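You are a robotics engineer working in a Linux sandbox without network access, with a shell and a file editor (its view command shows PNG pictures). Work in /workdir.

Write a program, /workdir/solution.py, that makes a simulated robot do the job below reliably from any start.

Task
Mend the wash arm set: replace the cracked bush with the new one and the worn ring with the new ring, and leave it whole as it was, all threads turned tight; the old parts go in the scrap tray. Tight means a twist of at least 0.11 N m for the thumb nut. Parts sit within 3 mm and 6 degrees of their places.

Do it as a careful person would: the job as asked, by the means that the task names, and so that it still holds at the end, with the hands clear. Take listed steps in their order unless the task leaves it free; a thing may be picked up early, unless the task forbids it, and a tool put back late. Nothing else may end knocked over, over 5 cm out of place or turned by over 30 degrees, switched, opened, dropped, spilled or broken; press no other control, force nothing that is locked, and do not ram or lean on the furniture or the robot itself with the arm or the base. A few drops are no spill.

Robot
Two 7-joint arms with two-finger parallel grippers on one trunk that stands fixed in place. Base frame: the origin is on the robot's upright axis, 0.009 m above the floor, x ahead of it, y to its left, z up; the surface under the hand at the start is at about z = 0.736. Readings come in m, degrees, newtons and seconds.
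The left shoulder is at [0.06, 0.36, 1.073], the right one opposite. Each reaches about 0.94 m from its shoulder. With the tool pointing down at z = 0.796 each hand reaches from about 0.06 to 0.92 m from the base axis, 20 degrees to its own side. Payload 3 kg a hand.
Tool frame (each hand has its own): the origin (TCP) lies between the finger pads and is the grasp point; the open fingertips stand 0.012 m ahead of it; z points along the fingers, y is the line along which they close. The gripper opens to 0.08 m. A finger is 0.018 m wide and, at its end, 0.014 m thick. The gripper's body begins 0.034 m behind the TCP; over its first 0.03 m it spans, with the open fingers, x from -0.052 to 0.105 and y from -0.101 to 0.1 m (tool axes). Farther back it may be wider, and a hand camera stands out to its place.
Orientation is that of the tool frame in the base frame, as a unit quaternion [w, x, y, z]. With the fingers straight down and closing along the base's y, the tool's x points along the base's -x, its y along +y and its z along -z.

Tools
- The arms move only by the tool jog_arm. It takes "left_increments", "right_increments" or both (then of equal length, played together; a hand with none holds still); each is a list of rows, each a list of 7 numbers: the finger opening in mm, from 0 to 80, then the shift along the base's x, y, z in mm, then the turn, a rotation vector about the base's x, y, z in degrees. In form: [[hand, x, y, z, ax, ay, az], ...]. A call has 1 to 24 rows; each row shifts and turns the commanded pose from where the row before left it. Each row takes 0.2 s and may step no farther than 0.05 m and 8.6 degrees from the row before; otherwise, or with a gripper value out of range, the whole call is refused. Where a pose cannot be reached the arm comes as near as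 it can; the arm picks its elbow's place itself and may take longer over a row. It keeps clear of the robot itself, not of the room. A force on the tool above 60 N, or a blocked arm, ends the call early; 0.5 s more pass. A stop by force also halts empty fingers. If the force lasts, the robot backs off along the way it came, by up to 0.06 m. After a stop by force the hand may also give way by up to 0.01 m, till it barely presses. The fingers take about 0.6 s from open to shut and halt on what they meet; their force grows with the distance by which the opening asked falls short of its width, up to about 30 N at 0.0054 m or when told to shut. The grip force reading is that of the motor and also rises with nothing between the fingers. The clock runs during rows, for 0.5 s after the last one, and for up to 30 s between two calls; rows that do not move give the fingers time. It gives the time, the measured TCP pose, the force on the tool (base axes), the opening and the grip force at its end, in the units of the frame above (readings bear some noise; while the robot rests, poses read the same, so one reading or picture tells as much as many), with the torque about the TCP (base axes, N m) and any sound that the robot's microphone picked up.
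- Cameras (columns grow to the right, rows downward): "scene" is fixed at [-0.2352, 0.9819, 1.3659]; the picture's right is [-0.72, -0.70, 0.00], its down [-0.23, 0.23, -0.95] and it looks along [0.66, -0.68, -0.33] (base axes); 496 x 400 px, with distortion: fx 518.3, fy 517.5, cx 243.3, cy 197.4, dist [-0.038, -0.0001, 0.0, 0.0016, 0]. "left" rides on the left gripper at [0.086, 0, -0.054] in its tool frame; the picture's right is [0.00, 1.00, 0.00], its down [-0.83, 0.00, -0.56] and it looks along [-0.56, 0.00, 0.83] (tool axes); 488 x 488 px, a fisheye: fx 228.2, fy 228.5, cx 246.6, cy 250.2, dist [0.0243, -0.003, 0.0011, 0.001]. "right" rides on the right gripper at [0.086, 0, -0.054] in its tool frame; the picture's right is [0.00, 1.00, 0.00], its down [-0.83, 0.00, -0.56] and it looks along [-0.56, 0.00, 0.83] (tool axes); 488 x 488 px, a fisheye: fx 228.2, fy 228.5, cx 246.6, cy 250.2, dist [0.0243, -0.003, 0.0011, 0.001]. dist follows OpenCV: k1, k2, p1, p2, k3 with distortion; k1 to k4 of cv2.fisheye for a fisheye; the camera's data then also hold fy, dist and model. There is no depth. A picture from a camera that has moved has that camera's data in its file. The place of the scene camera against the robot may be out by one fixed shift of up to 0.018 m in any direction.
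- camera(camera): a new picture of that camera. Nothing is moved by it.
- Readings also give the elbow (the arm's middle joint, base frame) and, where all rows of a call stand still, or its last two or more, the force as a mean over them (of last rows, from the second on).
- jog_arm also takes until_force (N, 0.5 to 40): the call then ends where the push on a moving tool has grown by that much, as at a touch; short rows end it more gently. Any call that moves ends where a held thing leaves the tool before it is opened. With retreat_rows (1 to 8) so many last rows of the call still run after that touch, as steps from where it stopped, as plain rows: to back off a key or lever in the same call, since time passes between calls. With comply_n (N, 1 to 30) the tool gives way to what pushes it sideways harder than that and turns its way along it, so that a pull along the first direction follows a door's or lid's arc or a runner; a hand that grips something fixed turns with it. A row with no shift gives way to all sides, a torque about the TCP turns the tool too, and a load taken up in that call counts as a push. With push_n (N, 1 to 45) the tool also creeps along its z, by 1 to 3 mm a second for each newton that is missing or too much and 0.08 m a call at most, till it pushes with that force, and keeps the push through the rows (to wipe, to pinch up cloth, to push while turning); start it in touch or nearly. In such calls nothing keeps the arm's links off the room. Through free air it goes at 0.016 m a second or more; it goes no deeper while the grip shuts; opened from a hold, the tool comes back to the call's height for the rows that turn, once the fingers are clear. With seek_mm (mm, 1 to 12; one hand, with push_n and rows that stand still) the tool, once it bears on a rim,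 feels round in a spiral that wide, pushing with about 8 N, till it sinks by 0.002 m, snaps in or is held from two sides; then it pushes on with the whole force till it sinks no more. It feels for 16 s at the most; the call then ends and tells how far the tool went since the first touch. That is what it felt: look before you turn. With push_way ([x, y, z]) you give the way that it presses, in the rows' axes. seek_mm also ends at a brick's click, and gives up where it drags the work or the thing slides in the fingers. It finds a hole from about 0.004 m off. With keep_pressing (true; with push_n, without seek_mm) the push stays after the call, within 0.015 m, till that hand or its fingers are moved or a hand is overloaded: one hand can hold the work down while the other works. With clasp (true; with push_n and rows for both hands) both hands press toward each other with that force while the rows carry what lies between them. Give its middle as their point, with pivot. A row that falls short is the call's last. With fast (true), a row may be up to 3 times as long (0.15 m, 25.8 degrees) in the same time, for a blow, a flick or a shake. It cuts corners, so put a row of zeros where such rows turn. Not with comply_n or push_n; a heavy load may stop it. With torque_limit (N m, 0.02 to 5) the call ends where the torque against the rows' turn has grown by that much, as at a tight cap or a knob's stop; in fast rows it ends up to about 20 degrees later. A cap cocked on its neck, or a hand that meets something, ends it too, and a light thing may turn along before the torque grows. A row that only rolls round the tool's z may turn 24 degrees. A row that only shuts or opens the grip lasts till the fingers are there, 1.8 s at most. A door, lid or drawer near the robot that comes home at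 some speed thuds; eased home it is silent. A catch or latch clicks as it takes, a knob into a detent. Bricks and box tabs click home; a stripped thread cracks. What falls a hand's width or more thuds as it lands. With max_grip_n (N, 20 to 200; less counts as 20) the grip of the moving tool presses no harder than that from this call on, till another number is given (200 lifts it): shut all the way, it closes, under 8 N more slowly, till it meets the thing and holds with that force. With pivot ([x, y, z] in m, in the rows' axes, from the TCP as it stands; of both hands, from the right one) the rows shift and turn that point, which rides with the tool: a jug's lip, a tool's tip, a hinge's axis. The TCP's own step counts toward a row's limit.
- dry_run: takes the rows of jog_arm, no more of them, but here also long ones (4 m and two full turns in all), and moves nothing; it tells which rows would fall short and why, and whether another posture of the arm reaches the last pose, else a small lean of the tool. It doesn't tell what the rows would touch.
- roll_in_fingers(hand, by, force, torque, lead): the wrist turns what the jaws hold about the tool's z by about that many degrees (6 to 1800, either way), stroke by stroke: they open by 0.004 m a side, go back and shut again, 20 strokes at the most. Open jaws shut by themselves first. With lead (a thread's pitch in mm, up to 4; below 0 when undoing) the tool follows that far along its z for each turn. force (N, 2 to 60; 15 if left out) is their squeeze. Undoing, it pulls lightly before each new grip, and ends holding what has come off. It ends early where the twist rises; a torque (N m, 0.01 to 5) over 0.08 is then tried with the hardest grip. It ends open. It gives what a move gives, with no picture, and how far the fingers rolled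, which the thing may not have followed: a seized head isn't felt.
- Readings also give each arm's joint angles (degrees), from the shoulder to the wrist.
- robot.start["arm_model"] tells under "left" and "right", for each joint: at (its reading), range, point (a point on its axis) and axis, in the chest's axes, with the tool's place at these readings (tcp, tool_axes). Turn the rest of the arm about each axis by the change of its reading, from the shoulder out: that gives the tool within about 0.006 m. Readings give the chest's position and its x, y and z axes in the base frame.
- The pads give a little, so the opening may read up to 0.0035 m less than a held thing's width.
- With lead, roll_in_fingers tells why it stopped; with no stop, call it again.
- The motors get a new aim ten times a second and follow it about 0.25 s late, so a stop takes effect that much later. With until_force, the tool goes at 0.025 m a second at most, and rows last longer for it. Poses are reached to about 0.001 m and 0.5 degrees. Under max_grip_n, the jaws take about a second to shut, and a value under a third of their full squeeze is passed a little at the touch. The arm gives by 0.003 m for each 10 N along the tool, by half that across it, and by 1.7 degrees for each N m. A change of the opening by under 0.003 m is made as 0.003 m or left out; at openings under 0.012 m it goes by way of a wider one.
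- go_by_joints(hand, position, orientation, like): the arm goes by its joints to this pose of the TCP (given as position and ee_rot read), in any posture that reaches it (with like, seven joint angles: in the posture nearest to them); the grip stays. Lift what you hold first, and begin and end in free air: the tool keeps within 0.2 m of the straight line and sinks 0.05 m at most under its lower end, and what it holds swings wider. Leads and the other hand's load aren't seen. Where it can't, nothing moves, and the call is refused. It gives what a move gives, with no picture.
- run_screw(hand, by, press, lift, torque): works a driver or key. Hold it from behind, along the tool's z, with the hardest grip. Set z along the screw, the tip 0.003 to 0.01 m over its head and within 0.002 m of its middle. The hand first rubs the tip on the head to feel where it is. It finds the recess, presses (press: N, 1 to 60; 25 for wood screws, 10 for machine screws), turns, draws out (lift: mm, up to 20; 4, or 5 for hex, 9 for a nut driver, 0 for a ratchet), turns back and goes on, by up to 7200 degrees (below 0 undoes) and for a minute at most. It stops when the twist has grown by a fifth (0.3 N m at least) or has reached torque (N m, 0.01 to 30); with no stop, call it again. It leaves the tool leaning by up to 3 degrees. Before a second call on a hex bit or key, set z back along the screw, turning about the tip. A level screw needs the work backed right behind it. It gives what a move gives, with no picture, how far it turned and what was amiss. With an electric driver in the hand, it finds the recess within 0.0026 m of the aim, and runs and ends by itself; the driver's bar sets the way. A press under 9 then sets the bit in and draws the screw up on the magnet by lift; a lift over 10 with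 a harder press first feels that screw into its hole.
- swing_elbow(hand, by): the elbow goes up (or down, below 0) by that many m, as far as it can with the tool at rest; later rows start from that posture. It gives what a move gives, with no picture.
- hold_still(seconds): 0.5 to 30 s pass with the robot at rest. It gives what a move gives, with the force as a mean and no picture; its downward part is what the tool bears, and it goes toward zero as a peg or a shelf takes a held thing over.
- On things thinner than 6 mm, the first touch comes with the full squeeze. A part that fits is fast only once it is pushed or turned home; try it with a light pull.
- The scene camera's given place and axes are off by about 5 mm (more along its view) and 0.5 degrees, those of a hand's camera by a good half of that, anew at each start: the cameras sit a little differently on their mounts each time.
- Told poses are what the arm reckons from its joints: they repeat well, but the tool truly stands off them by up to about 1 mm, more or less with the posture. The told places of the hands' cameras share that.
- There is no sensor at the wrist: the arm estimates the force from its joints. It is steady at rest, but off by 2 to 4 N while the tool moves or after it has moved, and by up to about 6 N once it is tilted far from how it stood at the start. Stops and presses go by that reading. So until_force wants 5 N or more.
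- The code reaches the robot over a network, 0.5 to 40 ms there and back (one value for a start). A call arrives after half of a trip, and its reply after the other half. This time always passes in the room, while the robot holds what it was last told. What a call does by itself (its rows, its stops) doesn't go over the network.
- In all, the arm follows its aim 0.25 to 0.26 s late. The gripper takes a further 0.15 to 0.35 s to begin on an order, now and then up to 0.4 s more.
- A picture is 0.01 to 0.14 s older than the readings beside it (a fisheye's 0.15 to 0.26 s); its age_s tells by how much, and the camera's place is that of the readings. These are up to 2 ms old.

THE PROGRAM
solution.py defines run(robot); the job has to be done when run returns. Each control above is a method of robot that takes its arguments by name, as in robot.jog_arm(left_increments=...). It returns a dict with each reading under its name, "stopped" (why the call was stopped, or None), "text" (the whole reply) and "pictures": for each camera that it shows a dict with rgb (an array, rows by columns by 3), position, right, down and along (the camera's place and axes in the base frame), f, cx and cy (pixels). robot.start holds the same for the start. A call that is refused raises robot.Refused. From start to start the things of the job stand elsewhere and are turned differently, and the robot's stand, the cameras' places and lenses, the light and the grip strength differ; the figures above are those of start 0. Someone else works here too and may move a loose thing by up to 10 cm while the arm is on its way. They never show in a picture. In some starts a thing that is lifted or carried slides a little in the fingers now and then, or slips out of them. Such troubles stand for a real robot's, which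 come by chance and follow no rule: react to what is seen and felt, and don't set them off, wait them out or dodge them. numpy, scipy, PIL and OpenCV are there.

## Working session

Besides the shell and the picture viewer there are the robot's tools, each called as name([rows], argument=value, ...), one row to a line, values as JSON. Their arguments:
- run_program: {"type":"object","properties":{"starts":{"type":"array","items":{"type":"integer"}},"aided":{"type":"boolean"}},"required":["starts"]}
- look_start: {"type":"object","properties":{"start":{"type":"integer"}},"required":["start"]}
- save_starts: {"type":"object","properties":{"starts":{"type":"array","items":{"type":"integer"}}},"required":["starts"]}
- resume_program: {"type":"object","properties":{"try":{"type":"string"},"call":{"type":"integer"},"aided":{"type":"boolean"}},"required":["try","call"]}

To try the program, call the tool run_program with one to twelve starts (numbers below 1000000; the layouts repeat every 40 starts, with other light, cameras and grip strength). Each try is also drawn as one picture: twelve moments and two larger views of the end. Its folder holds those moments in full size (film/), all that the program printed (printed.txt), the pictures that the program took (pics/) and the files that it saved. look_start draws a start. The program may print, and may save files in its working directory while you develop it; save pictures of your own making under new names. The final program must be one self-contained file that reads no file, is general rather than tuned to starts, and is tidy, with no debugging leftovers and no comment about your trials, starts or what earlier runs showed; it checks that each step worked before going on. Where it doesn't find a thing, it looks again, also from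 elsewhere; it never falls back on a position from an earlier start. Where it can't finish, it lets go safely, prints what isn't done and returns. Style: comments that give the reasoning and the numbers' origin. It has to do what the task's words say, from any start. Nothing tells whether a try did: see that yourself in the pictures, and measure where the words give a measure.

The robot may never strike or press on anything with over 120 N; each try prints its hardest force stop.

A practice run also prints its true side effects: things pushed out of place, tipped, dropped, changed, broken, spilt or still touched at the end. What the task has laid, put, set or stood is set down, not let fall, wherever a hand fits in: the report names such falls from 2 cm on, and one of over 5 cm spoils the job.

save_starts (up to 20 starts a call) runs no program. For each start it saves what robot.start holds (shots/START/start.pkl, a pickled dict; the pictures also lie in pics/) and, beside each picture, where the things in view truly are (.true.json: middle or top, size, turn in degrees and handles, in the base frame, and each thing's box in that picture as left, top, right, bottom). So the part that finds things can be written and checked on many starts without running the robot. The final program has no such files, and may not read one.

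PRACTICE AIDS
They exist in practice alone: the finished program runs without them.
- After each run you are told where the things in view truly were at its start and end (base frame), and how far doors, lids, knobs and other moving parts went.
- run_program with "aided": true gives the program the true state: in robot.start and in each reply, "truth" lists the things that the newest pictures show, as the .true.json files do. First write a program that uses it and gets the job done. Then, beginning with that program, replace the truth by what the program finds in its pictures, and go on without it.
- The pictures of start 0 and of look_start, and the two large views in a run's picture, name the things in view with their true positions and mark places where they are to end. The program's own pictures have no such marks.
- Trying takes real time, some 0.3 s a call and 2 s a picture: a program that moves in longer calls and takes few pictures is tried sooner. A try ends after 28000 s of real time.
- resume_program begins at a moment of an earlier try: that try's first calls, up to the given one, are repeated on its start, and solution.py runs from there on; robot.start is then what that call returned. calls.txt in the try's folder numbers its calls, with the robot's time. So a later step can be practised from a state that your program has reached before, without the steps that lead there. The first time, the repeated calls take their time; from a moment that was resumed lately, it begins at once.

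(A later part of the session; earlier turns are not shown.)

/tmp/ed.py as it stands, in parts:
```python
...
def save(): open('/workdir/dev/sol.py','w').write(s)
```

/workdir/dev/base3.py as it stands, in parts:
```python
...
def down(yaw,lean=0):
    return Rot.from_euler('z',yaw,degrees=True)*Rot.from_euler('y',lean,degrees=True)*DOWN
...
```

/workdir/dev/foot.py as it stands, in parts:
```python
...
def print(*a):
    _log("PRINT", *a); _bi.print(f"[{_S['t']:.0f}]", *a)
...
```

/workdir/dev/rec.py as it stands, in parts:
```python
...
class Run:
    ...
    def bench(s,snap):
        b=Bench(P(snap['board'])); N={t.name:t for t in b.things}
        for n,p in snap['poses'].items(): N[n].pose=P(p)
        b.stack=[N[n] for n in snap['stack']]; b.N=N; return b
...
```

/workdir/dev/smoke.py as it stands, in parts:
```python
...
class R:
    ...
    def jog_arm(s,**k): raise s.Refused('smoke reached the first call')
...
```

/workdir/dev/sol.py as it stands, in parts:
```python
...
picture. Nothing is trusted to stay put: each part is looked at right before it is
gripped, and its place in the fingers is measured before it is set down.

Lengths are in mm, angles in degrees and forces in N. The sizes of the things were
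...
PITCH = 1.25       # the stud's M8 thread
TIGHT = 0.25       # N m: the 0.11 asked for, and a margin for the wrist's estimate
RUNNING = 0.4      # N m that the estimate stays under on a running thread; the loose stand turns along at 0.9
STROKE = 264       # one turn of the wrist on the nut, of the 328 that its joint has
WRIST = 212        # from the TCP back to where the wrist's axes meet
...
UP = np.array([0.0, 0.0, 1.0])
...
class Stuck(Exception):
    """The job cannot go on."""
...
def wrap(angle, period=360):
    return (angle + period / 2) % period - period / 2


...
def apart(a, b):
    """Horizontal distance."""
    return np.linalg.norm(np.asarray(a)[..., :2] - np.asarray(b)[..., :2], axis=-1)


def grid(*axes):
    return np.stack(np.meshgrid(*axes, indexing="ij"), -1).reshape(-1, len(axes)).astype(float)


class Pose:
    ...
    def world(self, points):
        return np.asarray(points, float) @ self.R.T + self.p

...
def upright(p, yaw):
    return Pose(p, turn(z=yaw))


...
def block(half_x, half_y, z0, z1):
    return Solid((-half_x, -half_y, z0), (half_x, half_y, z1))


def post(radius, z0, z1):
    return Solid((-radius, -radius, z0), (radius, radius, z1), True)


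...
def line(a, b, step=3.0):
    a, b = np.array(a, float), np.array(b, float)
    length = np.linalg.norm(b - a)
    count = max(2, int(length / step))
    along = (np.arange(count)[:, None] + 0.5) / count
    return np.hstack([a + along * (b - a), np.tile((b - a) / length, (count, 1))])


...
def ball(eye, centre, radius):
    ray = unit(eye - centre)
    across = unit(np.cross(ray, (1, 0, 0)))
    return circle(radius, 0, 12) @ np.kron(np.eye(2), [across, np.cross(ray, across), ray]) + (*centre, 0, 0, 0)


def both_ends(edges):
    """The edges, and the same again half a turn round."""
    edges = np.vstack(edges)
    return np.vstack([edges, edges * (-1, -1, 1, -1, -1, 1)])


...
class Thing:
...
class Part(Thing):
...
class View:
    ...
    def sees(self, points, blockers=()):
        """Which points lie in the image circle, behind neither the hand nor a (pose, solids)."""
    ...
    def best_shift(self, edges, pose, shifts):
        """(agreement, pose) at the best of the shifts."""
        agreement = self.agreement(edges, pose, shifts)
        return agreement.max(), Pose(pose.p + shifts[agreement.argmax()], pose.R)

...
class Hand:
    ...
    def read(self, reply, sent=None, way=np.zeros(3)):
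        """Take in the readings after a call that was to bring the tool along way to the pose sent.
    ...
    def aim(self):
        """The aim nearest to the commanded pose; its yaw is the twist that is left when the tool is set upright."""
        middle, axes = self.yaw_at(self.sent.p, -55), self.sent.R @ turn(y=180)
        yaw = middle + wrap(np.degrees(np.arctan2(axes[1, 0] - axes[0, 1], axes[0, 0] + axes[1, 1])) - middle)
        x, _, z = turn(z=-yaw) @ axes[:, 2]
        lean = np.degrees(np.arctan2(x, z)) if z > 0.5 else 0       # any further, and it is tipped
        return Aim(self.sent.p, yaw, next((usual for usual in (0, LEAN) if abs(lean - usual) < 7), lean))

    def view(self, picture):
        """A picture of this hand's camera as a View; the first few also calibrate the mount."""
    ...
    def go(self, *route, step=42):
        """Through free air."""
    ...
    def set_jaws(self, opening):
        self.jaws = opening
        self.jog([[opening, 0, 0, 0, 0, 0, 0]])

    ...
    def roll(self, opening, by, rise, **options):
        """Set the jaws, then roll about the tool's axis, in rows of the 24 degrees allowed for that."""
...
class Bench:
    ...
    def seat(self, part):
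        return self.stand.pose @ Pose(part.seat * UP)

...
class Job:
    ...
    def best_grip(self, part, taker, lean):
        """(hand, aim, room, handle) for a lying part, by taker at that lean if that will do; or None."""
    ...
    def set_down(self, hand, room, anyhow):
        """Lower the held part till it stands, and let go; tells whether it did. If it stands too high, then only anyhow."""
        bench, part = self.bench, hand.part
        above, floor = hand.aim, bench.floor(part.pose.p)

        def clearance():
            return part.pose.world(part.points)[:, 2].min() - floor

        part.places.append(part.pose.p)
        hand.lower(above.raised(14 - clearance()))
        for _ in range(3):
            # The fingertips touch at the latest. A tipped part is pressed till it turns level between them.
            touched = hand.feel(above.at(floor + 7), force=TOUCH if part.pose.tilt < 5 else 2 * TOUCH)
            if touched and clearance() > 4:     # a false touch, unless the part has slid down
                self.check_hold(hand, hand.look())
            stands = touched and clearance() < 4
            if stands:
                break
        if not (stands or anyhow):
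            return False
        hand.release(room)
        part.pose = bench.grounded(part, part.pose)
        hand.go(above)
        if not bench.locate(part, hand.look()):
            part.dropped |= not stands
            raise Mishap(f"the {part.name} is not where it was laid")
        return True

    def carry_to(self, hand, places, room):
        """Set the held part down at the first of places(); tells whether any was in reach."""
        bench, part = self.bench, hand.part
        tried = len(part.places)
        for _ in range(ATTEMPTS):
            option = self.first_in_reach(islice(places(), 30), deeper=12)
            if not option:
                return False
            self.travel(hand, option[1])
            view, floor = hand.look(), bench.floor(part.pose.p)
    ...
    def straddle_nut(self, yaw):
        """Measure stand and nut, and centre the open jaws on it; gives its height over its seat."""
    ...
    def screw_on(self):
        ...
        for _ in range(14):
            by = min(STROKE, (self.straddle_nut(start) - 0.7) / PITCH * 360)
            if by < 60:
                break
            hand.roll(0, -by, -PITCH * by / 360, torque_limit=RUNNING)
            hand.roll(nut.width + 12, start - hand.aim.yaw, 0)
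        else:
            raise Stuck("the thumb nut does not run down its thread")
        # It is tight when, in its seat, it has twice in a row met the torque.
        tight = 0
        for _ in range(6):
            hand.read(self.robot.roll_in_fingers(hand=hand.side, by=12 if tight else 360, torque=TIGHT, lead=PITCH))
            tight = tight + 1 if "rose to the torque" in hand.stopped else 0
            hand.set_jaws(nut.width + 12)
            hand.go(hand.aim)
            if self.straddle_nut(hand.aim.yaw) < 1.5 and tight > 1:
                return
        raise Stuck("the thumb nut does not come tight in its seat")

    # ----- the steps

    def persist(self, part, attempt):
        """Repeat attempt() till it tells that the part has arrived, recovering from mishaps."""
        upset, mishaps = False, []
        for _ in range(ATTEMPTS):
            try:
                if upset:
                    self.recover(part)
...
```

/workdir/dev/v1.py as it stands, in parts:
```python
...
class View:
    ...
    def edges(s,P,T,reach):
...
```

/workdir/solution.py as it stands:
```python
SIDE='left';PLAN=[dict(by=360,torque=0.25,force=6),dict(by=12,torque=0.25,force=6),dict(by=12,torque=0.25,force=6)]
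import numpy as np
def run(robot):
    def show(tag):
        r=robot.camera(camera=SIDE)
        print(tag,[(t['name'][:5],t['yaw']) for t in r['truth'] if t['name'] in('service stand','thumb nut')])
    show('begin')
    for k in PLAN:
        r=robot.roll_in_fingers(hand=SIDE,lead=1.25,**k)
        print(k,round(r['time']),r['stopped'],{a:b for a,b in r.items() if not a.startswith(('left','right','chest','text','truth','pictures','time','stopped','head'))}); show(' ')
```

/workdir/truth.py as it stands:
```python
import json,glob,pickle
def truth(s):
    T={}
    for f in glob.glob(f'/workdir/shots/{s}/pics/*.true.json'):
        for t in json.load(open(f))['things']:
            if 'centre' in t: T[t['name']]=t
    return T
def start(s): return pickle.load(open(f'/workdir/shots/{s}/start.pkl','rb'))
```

resume_program(try="024_start50", call=317, aided=true)

```text
start 50: the program ran to its end; ended at 577 s after 7 calls; force stops 0; side effects: none; picture: runs/026_start50/film.png
truly, at the start (base frame, m): new bush middle [0.551, 0.298, 0.76], turned -104.0 degrees; grey wash arm middle [0.706, 0.071, 0.822], turned -94.0 degrees; new ring middle [0.514, 0.214, 0.759], turned -36.0 degrees; steel rinse arm middle [0.706, 0.071, 0.861], turned -94.0 degrees; thumb nut middle [0.706, 0.071, 0.882], turned -94.0 degrees; cracked bush middle [0.706, 0.071, 0.8], turned -94.0 degrees; worn ring middle [0.706, 0.071, 0.843], turned -94.0 degrees; scrap tray top [0.582, -0.232, 0.756], turned -94.0 degrees; scrap tray middle [0.582, -0.232, 0.767], turned -94.0 degrees; service stand middle [0.706, 0.071, 0.819], turned -94.0 degrees; red crew t-shirt middle [0.728, -0.494, 0.79], its own corners (two of the hem, then the upper outer ends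) [[0.634, -0.496, 0.749], [0.739, -0.476, 0.748], [0.64, -0.617, 0.758], [0.663, -0.43, 0.747]], the middle of its top edge [0.836, -0.532, 0.751], 12% lying open; green kit board middle [0.676, 0.073, 0.749], turned -94.0 degrees; wash arm leaflet middle [0.95, 0.056, 0.879], turned -94.0 degrees
truly, at the end (base frame, m): new bush middle [0.706, 0.071, 0.8], turned 154.0 degrees; grey wash arm middle [0.706, 0.071, 0.822], turned -108.0 degrees; new ring middle [0.705, 0.071, 0.843], turned -141.0 degrees; steel rinse arm middle [0.705, 0.072, 0.861], turned -108.0 degrees; thumb nut middle [0.706, 0.072, 0.882], turned -117.0 degrees; cracked bush middle [0.58, -0.243, 0.764], turned -61.0 degrees; worn ring middle [0.585, -0.194, 0.763], turned -93.0 degrees; scrap tray top [0.582, -0.232, 0.756], turned -94.0 degrees; service stand middle [0.706, 0.072, 0.819], turned -108.0 degrees; green kit board middle [0.676, 0.073, 0.749], turned -94.0 degrees; wash arm leaflet middle [0.95, 0.056, 0.879], turned -94.0 degrees; scrap tray middle [0.582, -0.232, 0.767], turned -94.0 degrees; red crew t-shirt middle [0.728, -0.494, 0.79], its own corners (two of the hem, then the upper outer ends) [[0.634, -0.496, 0.749], [0.739, -0.476, 0.748], [0.64, -0.617, 0.758], [0.663, -0.43, 0.747]], the middle of its top edge [0.836, -0.532, 0.751], 12% lying open
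begin [('thumb', 108.0), ('servi', -94.0)]
{'by': 360, 'torque': 0.25, 'force': 6} 550 the twist at the wrist rose to the torque asked for {'fingers rolled': 230.0, 'strokes': 3}
  [('thumb', -118.0), ('servi', -108.0)]
{'by': 12, 'torque': 0.25, 'force': 6} 564 the twist at the wrist rose to the torque asked for {'fingers rolled': 1.0, 'strokes': 2}
  [('thumb', -118.0), ('servi', -108.0)]
{'by': 12, 'torque': 0.25, 'force': 6} 577 the twist at the wrist rose to the torque asked for {'fingers rolled': 1.0, 'strokes': 2}
  [('thumb', -117.0), ('servi', -108.0)]
```

```bash
cd /workdir; sed -n "$(grep -n '^class Hand' dev/sol.py | head -1 | cut -d: -f1),+215p" dev/sol.py; sed -n "$(grep -n 'def stroke_ends' dev/sol.py | head -1 | cut -d: -f1),+42p" dev/sol.py
```

```text
class Hand:
    """One arm: its latest readings, what it holds, and its moves."""

    def __init__(self, robot, side):
        self.robot, self.side = robot, side
        self.sign = 1 if side == "left" else -1
        self.shoulder = np.array([60.0, 360 * self.sign, 1073])
        self.jaws = 80            # the opening asked for
        self.part = None          # what it holds
        self.hold = None          # that part's pose in tool axes
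        self.span = None          # and its width where it is held
        self.resting = False
        self.mount = Pose()
        self.sightings = []       # of the fingers, for the mount
        self.calibrated = False
        self.read(robot.start)
        self.home = list(self.joints)

    def read(self, reply, sent=None, way=np.zeros(3)):
        """Take in the readings after a call that was to bring the tool along way to the pose sent.

        Rows add to the commanded pose, round which the tool strays by 0.5. That pose is
        not told, so it is kept track of; rows from the measured one would add the strays up.
        """
        w, x, y, z = reply[f"{self.side}_ee_rot"]
        self.tool = Pose(1000 * np.array(reply[f"{self.side}_position"]), Rotation.from_quat([x, y, z, w]).as_matrix())
        self.opening = 1000 * reply[f"{self.side}_opening"]
        self.joints = reply[f"{self.side}_joint angles"]
        self.stopped = reply.get("stopped") or ""
        fell_short = any("out of reach" in key for key in reply)
        if sent and (self.stopped or fell_short):
            sent = Pose(sent.p + way * (way @ (self.tool.p - sent.p)), sent.R)
            sent = sent if sent.differs(self.tool, 100) < 3 else None
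        self.sent = sent or self.tool
        if self.part:
            self.part.pose = self.tool @ self.hold
            if self.opening < self.span - 6:     # the pads give by 3.5 at most
                part, self.part = self.part, None
                part.dropped = True
                raise Mishap(f"the {part.name} slipped out of the fingers")
        if fell_short:
            raise Mishap(f"the {self.side} hand fell short")

    def yaw_at(self, p, roll):
        """The yaw at p with the wrist rolled so far from the arm's line; it rolls from -219 to 109."""
        out = p - self.shoulder
        return np.degrees(np.arctan2(out[1], out[0])) + self.sign * roll

    def posed(self, aim):
        """The tool's pose at an aim. At arm's length it points outward by up to 4 degrees, which gains 15."""
        tool = aim.tool
        out = tool.world((0, 0, -WRIST)) - self.shoulder
        stretch = np.linalg.norm(out)
        by = np.clip(np.degrees((stretch - STRETCH) / WRIST), 0, 4)
        return Pose(tool.p, turn(*by * np.cross(out / stretch, UP)) @ tool.R)

    def aim_at(self, p, offset, yaw, lean=0):
        """The aim that brings the point offset, in tool axes, to p."""
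        rough = Aim(p - Aim(p, yaw, lean).tool.R @ offset, yaw, lean)
        return replace(rough, p=p - self.posed(rough).R @ offset)

    @property
    def aim(self):
        """The aim nearest to the commanded pose; its yaw is the twist that is left when the tool is set upright."""
        middle, axes = self.yaw_at(self.sent.p, -55), self.sent.R @ turn(y=180)
        yaw = middle + wrap(np.degrees(np.arctan2(axes[1, 0] - axes[0, 1], axes[0, 0] + axes[1, 1])) - middle)
        x, _, z = turn(z=-yaw) @ axes[:, 2]
        lean = np.degrees(np.arctan2(x, z)) if z > 0.5 else 0       # any further, and it is tipped
        return Aim(self.sent.p, yaw, next((usual for usual in (0, LEAN) if abs(lean - usual) < 7), lean))

    def view(self, picture):
        """A picture of this hand's camera as a View; the first few also calibrate the mount."""
        view = View(picture, self.tool)
        if not self.calibrated and self.opening > 50:
            sighting = sight_fingers(view, self.opening)
            if sighting is not None:
                self.sightings.append(sighting)
                self.mount = Pose().nudged(np.median(self.sightings, 0)).inverse()
                self.calibrated = len(self.sightings) == 4
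        view.hand = hand_solids(self.opening)
        view.set_mount(self.mount)
        return view

    def look(self):
        time.sleep(SETTLE)
        return self.view(self.robot.camera(camera=self.side)["pictures"][self.side])

    def rows(self, route, step, swing):
        """Rows through the aims of a route, none longer than step or turning more than swing."""
        rows, start, last = [], self.aim, self.sent
        for end in route:
            askew = turn_vector(last.R @ self.posed(start).R.T)
            tilts = sum(self.posed(aim).differs(aim.tool, 180 / np.pi) for aim in (start, end))
            turns = np.hypot(end.yaw - start.yaw, end.lean - start.lean) + np.linalg.norm(end.tip - askew)
            count = 1 + int(max(np.linalg.norm(end.p - start.p) / step, turns / (swing - min(tilts, swing / 2))))
            for share in np.arange(1, count + 1) / count:
                tool = self.posed(Aim(start.p + share * (end.p - start.p), start.yaw + share * (end.yaw - start.yaw),
                                      start.lean + share * (end.lean - start.lean)))
                tool.R = turn(*askew + share * (end.tip - askew)) @ tool.R
                rows.append([self.jaws, *(tool.p - last.p), *turn_vector(tool.R @ last.R.T)])
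                last = tool
            start = end
        return np.array(rows)

    def can_reach(self, route):
        reply = self.robot.dry_run(**{f"{self.side}_increments": self.rows(route, 200, 30)[:24].tolist()})
        return "every row is in reach" in reply["text"]

    def jog(self, rows, **options):
        rows, sent = np.array(rows, float), self.sent
        for row in rows:
            sent = Pose(sent.p + row[1:4], turn(*row[4:]) @ sent.R)
        self.resting = False
        reply = self.robot.jog_arm(**{f"{self.side}_increments": rows.tolist()}, **options)
        self.read(reply, sent, unit(rows[-1, 1:4]))

    def go(self, *route, step=42):
        """Through free air."""
        rows = self.rows(route, step, 8.4)
        for first in range(0, len(rows), 24):
            self.jog(rows[first:first + 24])
            if self.stopped:
                raise Mishap(f"the {self.side} hand was stopped: {self.stopped}")
        self.catch_up()

    def catch_up(self):
        """Where nothing holds the tool back, a difference of over 1 is an error in keeping track."""
        self.sent = self.sent.toward(self.tool, 1 - 1 / max(1.2, self.sent.differs(self.tool, 100)))

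    def lower(self, *route):
        """Down among the things, at 0.1 m/s: should it meet one, the late stop adds at most 40 N to the 60."""
        self.go(*route, step=20)

    def feel(self, *route, force=TOUCH):
        """Slowly, up to a touch. Tells whether there was one."""
        rows = self.rows(route, 20, 4)
        self.jog(rows, until_force=force)
        behind, way = self.tool.p - self.sent.p, rows[-1, 1:4]
        if self.stopped or -behind @ way <= 3 * np.linalg.norm(way):
            return bool(self.stopped)
        # At full stretch the arm gives by 1 mm a newton, so it can be held back without a stop.
        self.jog([[self.jaws, *behind, 0, 0, 0]])
        return True

    def seek(self):
        """Press down lightly, feeling round in a spiral, till what is held sinks over what it bears on."""
        still = {f"{self.side}_increments": [[self.jaws, 0, 0, 0, 0, 0, 0]]}
        self.read(self.robot.jog_arm(**still, push_n=8, push_way=[0, 0, -1], seek_mm=4))

    @property
    def sags(self):
        """Whether the elbow has swung far out and down, which turns joints 1 and 3 against each other."""
        return abs(self.joints[0] - self.joints[2]) > 90

    def raise_elbow(self):
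        x, y, z, w = Rotation.from_matrix(self.sent.R).as_quat()
        try:
            self.read(self.robot.go_by_joints(hand=self.side, position=list(self.sent.p / 1000),
                                              orientation=[w, x, y, z], like=self.home))
        except self.robot.Refused as refusal:
            print(f"The {self.side} arm keeps its posture: {refusal}")

    def set_jaws(self, opening):
        self.jaws = opening
        self.jog([[opening, 0, 0, 0, 0, 0, 0]])

    def grasp(self, part, span):
        self.set_jaws(0)
        if part.pose.tilt > TIPPED:       # then any of its sides may lie between the jaws
            span = max(self.opening, 12)
        if not -4 < self.opening - span < 3:
            raise Mishap(f"the jaws shut to {self.opening:.0f} mm, not on the {part.name}")
        self.take(part, span)

    def take(self, part, span):
        """Note that the part is held. The jaws centre what they grip by its middle."""
        self.part, self.span = part, span
        self.hold = self.tool.inverse() @ part.facing(part.pose, self.tool)
        if not part.back:
            self.hold.p[1] -= self.hold.world(part.middle)[1]

    def release(self, room):
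        self.part.dropped, self.part = self.part.pose.tilt > TIPPED, None
        self.set_jaws(self.span + room)

    def roll(self, opening, by, rise, **options):
        """Set the jaws, then roll about the tool's axis, in rows of the 24 degrees allowed for that."""
        self.jaws, count = opening, int(abs(by) / 23.9) + 1
        row = [opening, 0, 0, rise / count, *-self.sent.R[:, 2] * by / count]
        self.jog([[opening, 0, 0, 0, 0, 0, 0]] + [row] * count, **options)
        if opening:
            self.catch_up()


# ---------------------------------------------------------------------------------
# The work place: where things are, and where there is room
# ---------------------------------------------------------------------------------

class Find(NamedTuple):
    score: float      # 1 if all of the thing is in view, and agrees in edges and colour
    pose: Pose
    doubt: float


class Proof(NamedTuple):
    """The least that counts as having seen a thing."""
    match: float = 0.4
    visible: float = 0.3
    likeness: float = 0.25


SHADED = Proof(likeness=0.1)      # under the hand
HELD = Proof(0.33, 0.2, 0.1)      # in it: it hides two thirds of the wash arm


def best(finds):
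    def stroke_ends(self):
        """The yaws between which the wrist works the nut, the clockwise end first."""
        middle = self.main.yaw_at(self.bench.stand.pose.p, -55)
        return middle - STROKE / 2, middle + STROKE / 2

    def straddle_nut(self, yaw):
        """Measure stand and nut, and centre the open jaws on it; gives its height over its seat."""
        bench, hand, nut = self.bench, self.main, self.bench.nut
        before = bench.stand.pose
        view = self.look_at_stand(hand)
        if apart(before.p, bench.stand.pose.p) > 5:
            raise Mishap("the stand has moved")
        if not bench.locate_on_spindle(view, nut, [nut.pose.p[2] - bench.board.p[2]]):
            raise Mishap("the thumb nut is not seen on the spindle")
        aim = Aim(bench.stand.pose.p, yaw).at(nut.pose.p[2] + nut.grip)
        if hand.tool.p[2] > aim.p[2] + 10:
            self.descend(hand, aim, 16)
        elif apart(aim.p, hand.aim.p) > 1.2:    # following less would walk the loose stand along, grip by grip
            hand.go(aim)
        elif abs(aim.p[2] - hand.aim.p[2]) > 1.5:
            hand.go(hand.aim.at(aim.p[2]))
        return nut.pose.p[2] - bench.seat(nut).p[2]

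    def unscrew(self):
        """Turn the nut off its thread, in long strokes, and end holding it."""
        bench, hand, nut = self.bench, self.main, self.bench.nut
        start, stand_yaw = self.stroke_ends()[0], bench.stand.pose.yaw
        hand.jaws = nut.width + 12
        self.travel(hand, Aim(bench.stand.pose.p, start))
        # The first stroke is short, to see that the nut gives before the loose stand does.
        for by in [20] + [STROKE] * 16:
            risen = self.straddle_nut(start)
            if abs(wrap(bench.stand.pose.yaw - stand_yaw)) > 12:
                raise Stuck("the stand turns along with the thumb nut")
            hand.roll(0, by, PITCH * by / 360, torque_limit=RUNNING if by == STROKE else 5)
            if abs(hand.opening - nut.width) > 4:
                raise Mishap("the jaws did not shut on the thumb nut")
            # The thread is 7.5 long. Near its end, a pull far under the stand's weight tells.
            if risen > 5.4:
                gripped, before = hand.aim, hand.tool.p[2]
                hand.feel(gripped.at(before + 6), force=6)
                if hand.tool.p[2] > before + 2.5:
                    nut.pose = upright(hand.tool.p - nut.grip * UP, hand.tool.yaw)
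```

```bash
cd /workdir; cat > dev/rt2.py <<'E'
import numpy as np
def run(robot):
    def show(tag):
        r=robot.camera(camera=SIDE)
        print(tag,[(t['name'][:5],t['yaw']) for t in r['truth'] if t['name'] in('service stand','thumb nut')])
    show('begin')
    key=f'{SIDE}_increments'
    for i in range(8):
        r=robot.jog_arm(**{key:[[0,0,0,0,0,0,0]]+[[0,0,0,-1.25*STEP/360,0,0,-STEP]]*23},torque_limit=LIM)
        print(i,round(r['time']),r['stopped'],r[f'{SIDE}_moment'],r[f'{SIDE}_joint angles'][-1]); show(' ')
        st=r['stopped']
        robot.jog_arm(**{key:[[48,0,0,0,0,0,0]]+[[48,0,0,0,0,0,23]]*(STEP if not st else 1)})
        if st: break
    for k in [dict(by=12,torque=0.25)]*2:
        r=robot.roll_in_fingers(hand=SIDE,lead=1.25,**k)
        print(k,round(r['time']),r['stopped'],{a:b for a,b in r.items() if not a.startswith(('left','right','chest','text','truth','pictures','time','stopped','head'))}); show(' ')
E
(echo "SIDE='left';STEP=3;LIM=0.3"; cat dev/rt2.py) > solution.py
```

```text
(no output)
```

resume_program(try="024_start50", call=317, aided=true)

```text
start 50: the program ran to its end; ended at 588 s after 17 calls; force stops 0; side effects: none; picture: runs/027_start50/film.png
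truly, at the start (base frame, m): new bush middle [0.551, 0.298, 0.76], turned -104.0 degrees; grey wash arm middle [0.706, 0.071, 0.822], turned -94.0 degrees; new ring middle [0.514, 0.214, 0.759], turned -36.0 degrees; steel rinse arm middle [0.706, 0.071, 0.861], turned -94.0 degrees; thumb nut middle [0.706, 0.071, 0.882], turned -94.0 degrees; cracked bush middle [0.706, 0.071, 0.8], turned -94.0 degrees; worn ring middle [0.706, 0.071, 0.843], turned -94.0 degrees; scrap tray top [0.582, -0.232, 0.756], turned -94.0 degrees; scrap tray middle [0.582, -0.232, 0.767], turned -94.0 degrees; service stand middle [0.706, 0.071, 0.819], turned -94.0 degrees; red crew t-shirt middle [0.728, -0.494, 0.79], its own corners (two of the hem, then the upper outer ends) [[0.634, -0.496, 0.749], [0.739, -0.476, 0.748], [0.64, -0.617, 0.758], [0.663, -0.43, 0.747]], the middle of its top edge [0.836, -0.532, 0.751], 12% lying open; green kit board middle [0.676, 0.073, 0.749], turned -94.0 degrees; wash arm leaflet middle [0.95, 0.056, 0.879], turned -94.0 degrees
truly, at the end (base frame, m): new bush middle [0.707, 0.071, 0.8], turned 169.0 degrees; grey wash arm middle [0.706, 0.071, 0.822], turned -94.0 degrees; new ring middle [0.706, 0.071, 0.843], turned -126.0 degrees; steel rinse arm middle [0.706, 0.071, 0.861], turned -94.0 degrees; thumb nut middle [0.706, 0.071, 0.882], turned -104.0 degrees; cracked bush middle [0.58, -0.243, 0.764], turned -61.0 degrees; worn ring middle [0.585, -0.194, 0.763], turned -93.0 degrees; scrap tray top [0.582, -0.232, 0.756], turned -94.0 degrees; service stand middle [0.706, 0.071, 0.819], turned -94.0 degrees; green kit board middle [0.676, 0.073, 0.749], turned -94.0 degrees; wash arm leaflet middle [0.95, 0.056, 0.879], turned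 -94.0 degrees; scrap tray middle [0.582, -0.232, 0.767], turned -94.0 degrees; red crew t-shirt middle [0.728, -0.494, 0.79], its own corners (two of the hem, then the upper outer ends) [[0.634, -0.496, 0.749], [0.739, -0.476, 0.748], [0.64, -0.617, 0.758], [0.663, -0.43, 0.747]], the middle of its top edge [0.836, -0.532, 0.751], 12% lying open
begin [('thumb', 108.0), ('servi', -94.0)]
0 538 None [0.1, 0.22, 0.09] 19.3
  [('thumb', 39.0), ('servi', -94.0)]
1 547 None [0.16, 0.2, 0.03] 19.5
  [('thumb', -30.0), ('servi', -94.0)]
2 555 None [0.1, 0.24, 0.14] 19.2
  [('thumb', -99.0), ('servi', -94.0)]
3 560 stopped in row 4 (left hand): the torque grew by the amount asked; the commanded pose is now the measured one [0.15, 0.26, 0.19] 76.6
  [('thumb', -106.0), ('servi', -94.0)]
{'by': 12, 'torque': 0.25} 574 the twist at the wrist rose to the torque asked for {'fingers rolled': 1.0, 'strokes': 2}
  [('thumb', -103.0), ('servi', -94.0)]
{'by': 12, 'torque': 0.25} 588 the twist at the wrist rose to the torque asked for {'fingers rolled': 1.0, 'strokes': 2}
  [('thumb', -104.0), ('servi', -94.0)]
```

```bash
cd /workdir/dev; cp sol.py sol_v6.py; cat ed.py; python3 - <<'E'
s=open('sol.py').read()
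def rep(a,b):
    global s
    assert s.count(a)==1,(s.count(a),a)
    s=s.replace(a,b)
rep('''    def roll(self, opening, by, rise, **options):
        """Set the jaws, then roll about the tool's axis, in rows of the 24 degrees allowed for that."""
        self.jaws, count = opening, int(abs(by) / 23.9) + 1
''','''    def roll(self, opening, by, rise, step=23.9, **options):
        """Set the jaws, then roll about the tool's axis; a row may do so by 24 degrees."""
        self.jaws, count = opening, int(abs(by) / step) + 1
''')
a=s.index("        # It is tight when, in its seat, it has twice in a row met the torque.")
b=s.index("    # ----- the steps")
s=s[:a]+'''        for _ in range(3):
            self.seat_nut(start)
            if self.nut_is_tight() and self.nut_is_tight():     # twice, as the torque is only an estimate
                return
        raise Stuck("the thumb nut does not come tight in its seat")

    def seat_nut(self, start):
        """The last turn, at 15 degrees a second: pads and arm take up the late stop, and the loose stand stays put."""
        hand = self.main
        for _ in range(6):
            self.straddle_nut(start)
            hand.roll(0, -68, -PITCH * 68 / 360, step=3, torque_limit=SEATED)
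            seated = hand.stopped
            hand.roll(self.bench.nut.width + 12, start - hand.aim.yaw, 0)
            if seated:
                return

    def nut_is_tight(self):
        """Try the nut with the torque; tells whether it withstands that, and in its seat."""
        hand = self.main
        hand.read(self.robot.roll_in_fingers(hand=hand.side, by=12, torque=TIGHT, lead=PITCH))
        withstands = "rose to the torque" in hand.stopped
        hand.set_jaws(self.bench.nut.width + 12)
        hand.go(hand.aim)
        return self.straddle_nut(hand.aim.yaw) < 1.5 and withstands

'''+s[b:]
rep('''RUNNING = 0.4      # N m that the estimate stays under on a running thread; the loose stand turns along at 0.9
''','''SEATED = 0.3       # N m that end a slow stroke; the loose stand turns along at 0.8
RUNNING = 0.4      # N m that the estimate stays under in a quick stroke on a running thread
''')
open('sol.py','w').write(s)
E
awk 'length>120{print FILENAME":"NR": "length}' sol.py | wc -l;  awk 'length>120{print NR": "$0}' sol.py
```

```text
import re
s=open('/workdir/dev/sol.py').read()
def rep(a,b,n=1):
    global s
    assert s.count(a)==n,(s.count(a),a)
    s=s.replace(a,b)
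def between(a,b,new):
    global s
    assert s.count(a)==1,(s.count(a),a)
    i=s.index(a); j=s.index(b,i); s=s[:i]+new+s[j:]
def save(): open('/workdir/dev/sol.py','w').write(s)
12
200:     return both_ends([line((x, corner - y, z), (x, y - corner, z), step), line((x - corner, y, z), (corner - x, y, z), step)])
264:     edges += [ball(eye, (side * x, 0, 17.5), 4.8) for x in (45, 78, 111) for side in (1, -1) if near[2] > -4]    # the nozzles
390:     return Part("grey wash arm", wash_arm_outline, [post(25, 0, 28), block(85, 19, 2, 22), block(150, 16, 2, 22)], patch,
421:     return Thing("scrap tray", tray_outline, walls, grid(range(-54, 55, 12), range(-40, 41, 10), [29]), (0.75, -0.17, -0.65))
916:         self.parts = [self.nut, self.rinse_arm, self.wash_arm, self.old_bush, self.old_ring, self.new_bush, self.new_ring]
1045:             """What one view leaves open, the distance along its ray and an arm's slope towards it, the others settle."""
1059:             if credible and count > 150 and all(np.linalg.norm(pose.world(part.middle) - other.p) > 20 for other, _ in blockers):
1080:             return view.best_shift(edges[view.sees(part.pose.world(edges[:, :3]), [(part.pose, part.solids)])], pose, slides)
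1117:             guesses = [self.stand.pose @ upright(height * UP, wrap(turned + yaw, 180)) for height in heights for yaw in yaws]
1296:         spots = sorted(bench.board.world(grid([-200, 0], [-280, 0, 280], [0])), key=lambda spot: apart(spot, part.pose.p))
1593:         """Lower the held part till it stands, and let go; tells whether it did. If it stands too high, then only anyhow."""
1820:             if loose and apart(points, other.pose.world(other.points)).min() < 25 and self.best_grip(other, self.main, 0):
```

```bash
cd /workdir/dev; for n in 1045 1059 1080 1117 1296 1593 1820; do sed -n "$((n-4)),$((n+4))p" sol.py; echo -----; done
```

```text
            return [in_depth(fit([view], part.outline, pose, play, part.solids, blockers).pose, unit(ray))
                    for _, pose in sorted(trials, key=lambda trial: -trial[0])[:3]]

        def in_depth(pose, ray):
            """What one view leaves open, the distance along its ray and an arm's slope towards it, the others settle."""
            shifts, across = grid(range(-48, 49, 3)) * ray, unit(np.cross((1, 0, 0), ray @ pose.R))
            poses = [part.spun(pose, turn(*slope * across)) for slope in (range(-12, 13, 2) if part.long else [0])]
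            edges = [part.outline(pose.local(view.camera.p))[::2] for view in views]
            agreement = [sum(view.agreement(seen, each, shifts) for view, seen in zip(views, edges)) for each in poses]
-----
            # Points half way down show its colour from any side.
            patch = pose.world(part.patch * (1, 1, 1 if part.long else 0.5))
            likeness = np.mean([view.likeness(sample(view.log, view.project(patch)), part.colour) for view in views])
            credible = match > 0.36 if part.long else match > 0.53 and likeness > 0.3
            if credible and count > 150 and all(np.linalg.norm(pose.world(part.middle) - other.p) > 20 for other, _ in blockers):
                return Find((match - 0.25) * count * (likeness + 0.2), pose, 3)

        found = best(judged(guess) for view in views
                     for flat in view.candidates(part, centre, 250, lambda p: self.may_lie_at(part, p))
-----
            return part.long or any(np.hypot(x, y) > 0.5 * z for x, y, z in eyes)

        def slid(pose):
            edges = part.outline(pose.local(view.camera.p))
            return view.best_shift(edges[view.sees(part.pose.world(edges[:, :3]), [(part.pose, part.solids)])], pose, slides)

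        def measured(pose):
            play = (3, 0.3, 3, 0.5, 8 if shows_pitch(pose) else 0.5, 1.5 * part.long)
            found = self.confirm(view, part, [pose], play, HELD)
-----
    def locate_on_spindle(self, view, part, heights):
        """Update a part that is on the spindle, with its foot at about one of the heights."""
        turned = wrap(part.pose.yaw - self.stand.pose.yaw, 180)
        for yaws in ([0, -8, 8], range(15, 166, 6)) if part.long else ([0],):
            guesses = [self.stand.pose @ upright(height * UP, wrap(turned + yaw, 180)) for height in heights for yaw in yaws]
            # The bores have up to 1 mm of play on the spindle.
            found = self.confirm(view, part, guesses, (0.5, 0.5, 2, 0, 0, 5 * part.long), SHADED)
            if found and apart(found.pose.p, self.stand.pose.p) < 6:
                part.pose = found.pose
-----

    def search_fallen(self, part):
        """Look round the place where a part fell, and then round others, till it is found right below."""
        bench = self.bench
        spots = sorted(bench.board.world(grid([-200, 0], [-280, 0, 280], [0])), key=lambda spot: apart(spot, part.pose.p))
        for spot in [part.pose.p, *spots]:
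            for near in (40, 80):
                pose = bench.find_fallen(self.look_round(spot), part, np.append(spot[:2], bench.board.p[2]))
                if not pose:
-----
                    self.rest(each)
        return other

    def set_down(self, hand, room, anyhow):
        """Lower the held part till it stands, and let go; tells whether it did. If it stands too high, then only anyhow."""
        bench, part = self.bench, hand.part
        above, floor = hand.aim, bench.floor(part.pose.p)

        def clearance():
-----
        bench = self.bench
        points = part.pose.world(part.points)[:, None]
        for other in bench.parts:
            loose = other not in (part, *bench.stack) and not bench.in_tray(other.pose.p)
            if loose and apart(points, other.pose.world(other.points)).min() < 25 and self.best_grip(other, self.main, 0):
                self.persist(other, lambda: self.lay_down(self.pick_up(other, self.main, 0), self.main, 0) or True)
                return
        if bench.wash_arm not in bench.stack or apart(part.pose.p, bench.stand.pose.p) > 260:
            raise Stuck(f"neither hand can get at the {part.name}")
-----
```

```bash
cd /workdir/dev; python3 - <<'E'
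exec(open('ed.py').read())
rep('''    return both_ends([line((x, corner - y, z), (x, y - corner, z), step), line((x - corner, y, z), (corner - x, y, z), step)])''',
'''    return both_ends([line((x, corner - y, z), (x, y - corner, z), step),
                      line((x - corner, y, z), (corner - x, y, z), step)])''')
rep('''    edges += [ball(eye, (side * x, 0, 17.5), 4.8) for x in (45, 78, 111) for side in (1, -1) if near[2] > -4]    # the nozzles
''','''    if near[2] > -4:                    # the nozzles, which the tube hides from far below
        edges += [ball(eye, (side * x, 0, 17.5), 4.8) for x in (45, 78, 111) for side in (1, -1)]
''')
rep('''    return Part("grey wash arm", wash_arm_outline, [post(25, 0, 28), block(85, 19, 2, 22), block(150, 16, 2, 22)], patch,
                (-0.03, 0.03, -0.15), width''','''    solids = [post(25, 0, 28), block(85, 19, 2, 22), block(150, 16, 2, 22)]
    return Part("grey wash arm", wash_arm_outline, solids, patch,
                (-0.03, 0.03, -0.15), width''')
rep('''    return Thing("scrap tray", tray_outline, walls, grid(range(-54, 55, 12), range(-40, 41, 10), [29]), (0.75, -0.17, -0.65))''',
'''    patch = grid(range(-54, 55, 12), range(-40, 41, 10), [29])
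    return Thing("scrap tray", tray_outline, walls, patch, (0.75, -0.17, -0.65))''')
rep('''        self.parts = [self.nut, self.rinse_arm, self.wash_arm, self.old_bush, self.old_ring, self.new_bush, self.new_ring]''',
'''        self.parts = [self.nut, self.rinse_arm, self.wash_arm,
                      self.old_bush, self.old_ring, self.new_bush, self.new_ring]''')
rep('''"""What one view leaves open, the distance along its ray and an arm's slope towards it, the others settle."""''',
'''"""The other views settle what one leaves open: the distance along its ray, and an arm's slope."""''')
rep('''            if credible and count > 150 and all(np.linalg.norm(pose.world(part.middle) - other.p) > 20 for other, _ in blockers):
''','''            distinct = all(np.linalg.norm(pose.world(part.middle) - other.p) > 20 for other, _ in blockers)
            if credible and distinct and count > 150:
''')
rep('''            return view.best_shift(edges[view.sees(part.pose.world(edges[:, :3]), [(part.pose, part.solids)])], pose, slides)
''','''            seen = view.sees(part.pose.world(edges[:, :3]), [(part.pose, part.solids)])
            return view.best_shift(edges[seen], pose, slides)
''')
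rep('''            guesses = [self.stand.pose @ upright(height * UP, wrap(turned + yaw, 180)) for height in heights for yaw in yaws]
''','''            guesses = [self.stand.pose @ upright(height * UP, wrap(turned + yaw, 180))
                       for height in heights for yaw in yaws]
''')
rep('''        spots = sorted(bench.board.world(grid([-200, 0], [-280, 0, 280], [0])), key=lambda spot: apart(spot, part.pose.p))
        for spot in [part.pose.p, *spots]:
''','''        spots = bench.board.world(grid([-200, 0], [-280, 0, 280], [0]))
        for spot in [part.pose.p, *sorted(spots, key=lambda spot: apart(spot, part.pose.p))]:
''')
rep('''"""Lower the held part till it stands, and let go; tells whether it did. If it stands too high, then only anyhow."""''',
'''"""Lower the held part till it stands; let go if that is on the floor, or anyhow. Tells whether it did."""''')
rep('''            if loose and apart(points, other.pose.world(other.points)).min() < 25 and self.best_grip(other, self.main, 0):
''','''            near = apart(points, other.pose.world(other.points)).min() < 25
            if loose and near and self.best_grip(other, self.main, 0):
''')
rep('''gripped, and its place in the fingers is measured before it is set down.
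''','''gripped, and its place in the fingers is measured before it is set down. A part that
slips out is searched for, and set on its foot again if it has landed on another face.
''')
save()
E
awk 'length>120{print NR": "$0}' sol.py; sed -n '1860,1960p' sol.py; cat mk.sh; cat smoke.py | head -30
```

```text
        def attempt():
            taker = self.nearer_hand(bench.tray)
            if not bench.in_tray(part.pose.p) or part.dropped and self.best_grip(part, taker, 0):
                hand = self.pick_up(part, taker, 0)
                # Only the upright hand fits into the tray.
                if hand.aim.lean or not self.carry_to(hand, lambda: self.tray_places(hand), 8):
                    self.lay_down(hand, taker, 0)
            return bench.in_tray(part.pose.p)

        self.persist(part, attempt)

    def check_tray(self):
        bench = self.bench
        hand = self.nearer_hand(bench.tray)
        self.travel(hand, Aim(bench.tray.pose.p + bench.board.R @ (-80, 0, CARRY + 30), bench.board.yaw))
        view = hand.look()
        for thing in (bench.tray, bench.old_ring, bench.old_bush):
            if not bench.locate(thing, view):
                self.search(thing)
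        self.scrap(bench.old_ring)
        self.scrap(bench.old_bush)

    def mount(self, part):
        bench, main = self.bench, self.main

        def attempt():
            if part not in bench.stack or (part is not bench.nut and not self.is_seated(part)):
                hand = self.pick_up(part, main, part.lean)
                if (hand, hand.aim.lean, hand.span) != (main, part.lean, part.width) or not self.thread(part):
                    self.lay_down(hand, main, part.lean)
                    return False
                bench.stack.append(part)
                if part is not bench.nut:
                    main.release(14)
            if part is bench.nut:
                self.screw_on()
            main.go(main.aim.at(self.carry), step=30)
            if not bench.locate_on_spindle(self.look_at_stand(main), part, [part.seat]):
                raise Mishap(f"the {part.name} is not seen in its seat")
            return self.is_seated(part)

        self.persist(part, attempt)
        if part.long:
            self.line_up(part)

    def is_seated(self, part):
        return abs(part.pose.p[2] - self.bench.seat(part).p[2]) < 3

    def line_up(self, arm):
        """Turn an arm on the spindle till it lies along the stand, to half the 6 degrees allowed."""
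        bench, hand = self.bench, self.main

        def attempt():
            if not bench.locate_on_spindle(self.look_at_stand(hand), arm, [arm.seat]):
                raise Mishap(f"the {arm.name} is not seen in its seat")
            if abs(wrap(arm.pose.yaw - bench.stand.pose.yaw, 180)) < 3:
                return True
            self.reach_for(arm)
            hand.grasp(arm, arm.width)
            axis, start, off = bench.stand.pose.p, hand.aim, wrap(bench.stand.pose.yaw - arm.pose.yaw, 180)
            hand.feel(*(Aim(axis + turn(z=by) @ (start.p - axis), start.yaw + by) for by in np.linspace(0, off, 5)[1:]))
            hand.release(14)
            hand.go(hand.aim.at(self.carry), step=30)
            return False

        self.persist(arm, attempt)

    def withdraw(self):
        """Set down whatever is held, by touch, and take both hands away."""
        def let_go(hand):
            if hand.part:
                hand.feel(hand.aim.at(self.bench.board.p[2]))
                hand.release(12)

        def draw_back(hand):
            if hand.jaws == 0 and not hand.part:
                hand.set_jaws(min(80, hand.opening + 12))
            self.rest(hand)

        for hand in self.hands if self.bench else []:
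            for action in (let_go, draw_back):
                try:
                    action(hand)
                except (Mishap, self.robot.Refused) as trouble:
                    print(f"While taking the {hand.side} hand away: {trouble}.")


def run(robot):
    job = Job(robot)
    steps = job.steps()
    try:
        while steps:
            steps[0][1]()
            steps.pop(0)
        print("Done: the set is whole and tight, and the old parts are in the tray.")
    except (Stuck, Mishap, robot.Refused) as trouble:
        print(f"Stopped: {trouble}. Not done: {'; '.join(name for name, _ in steps)}.")
    job.withdraw()
cat /workdir/dev/sol.py /workdir/dev/foot.py > /workdir/solution.py && python3 -m py_compile /workdir/solution.py && rm -rf /workdir/__pycache__ && echo built
import sys,os;sys.path.insert(0,'/workdir');sys.path.insert(0,'/workdir/dev')
from truth import start
S=start(7);os.makedirs('/tmp/smoke',exist_ok=True);os.chdir('/tmp/smoke')
import solution
class R:
    class Refused(Exception): pass
    start=S
    def jog_arm(s,**k): raise s.Refused('smoke reached the first call')
solution.run(R())
```

```bash
cd /workdir; cp dev/sol.py solution.py; cd dev; python3 smoke.py 2>&1 | tail -5; rm -rf /workdir/__pycache__
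```

```text
Stopped: smoke reached the first call. Not done: find the set, the new parts and the tray; take the thumb nut off; take the rinse arm off; put the worn ring in the tray; take the wash arm off; put the cracked bush in the tray; fit the new bush; lay the new ring ready; lay the thumb nut ready; put the wash arm back; fit the new ring; put the rinse arm back; screw the thumb nut on tight; check that the rinse arm is still in line; check that the old parts are still in the tray.
While taking the left hand away: smoke reached the first call.
While taking the right hand away: smoke reached the first call.
```

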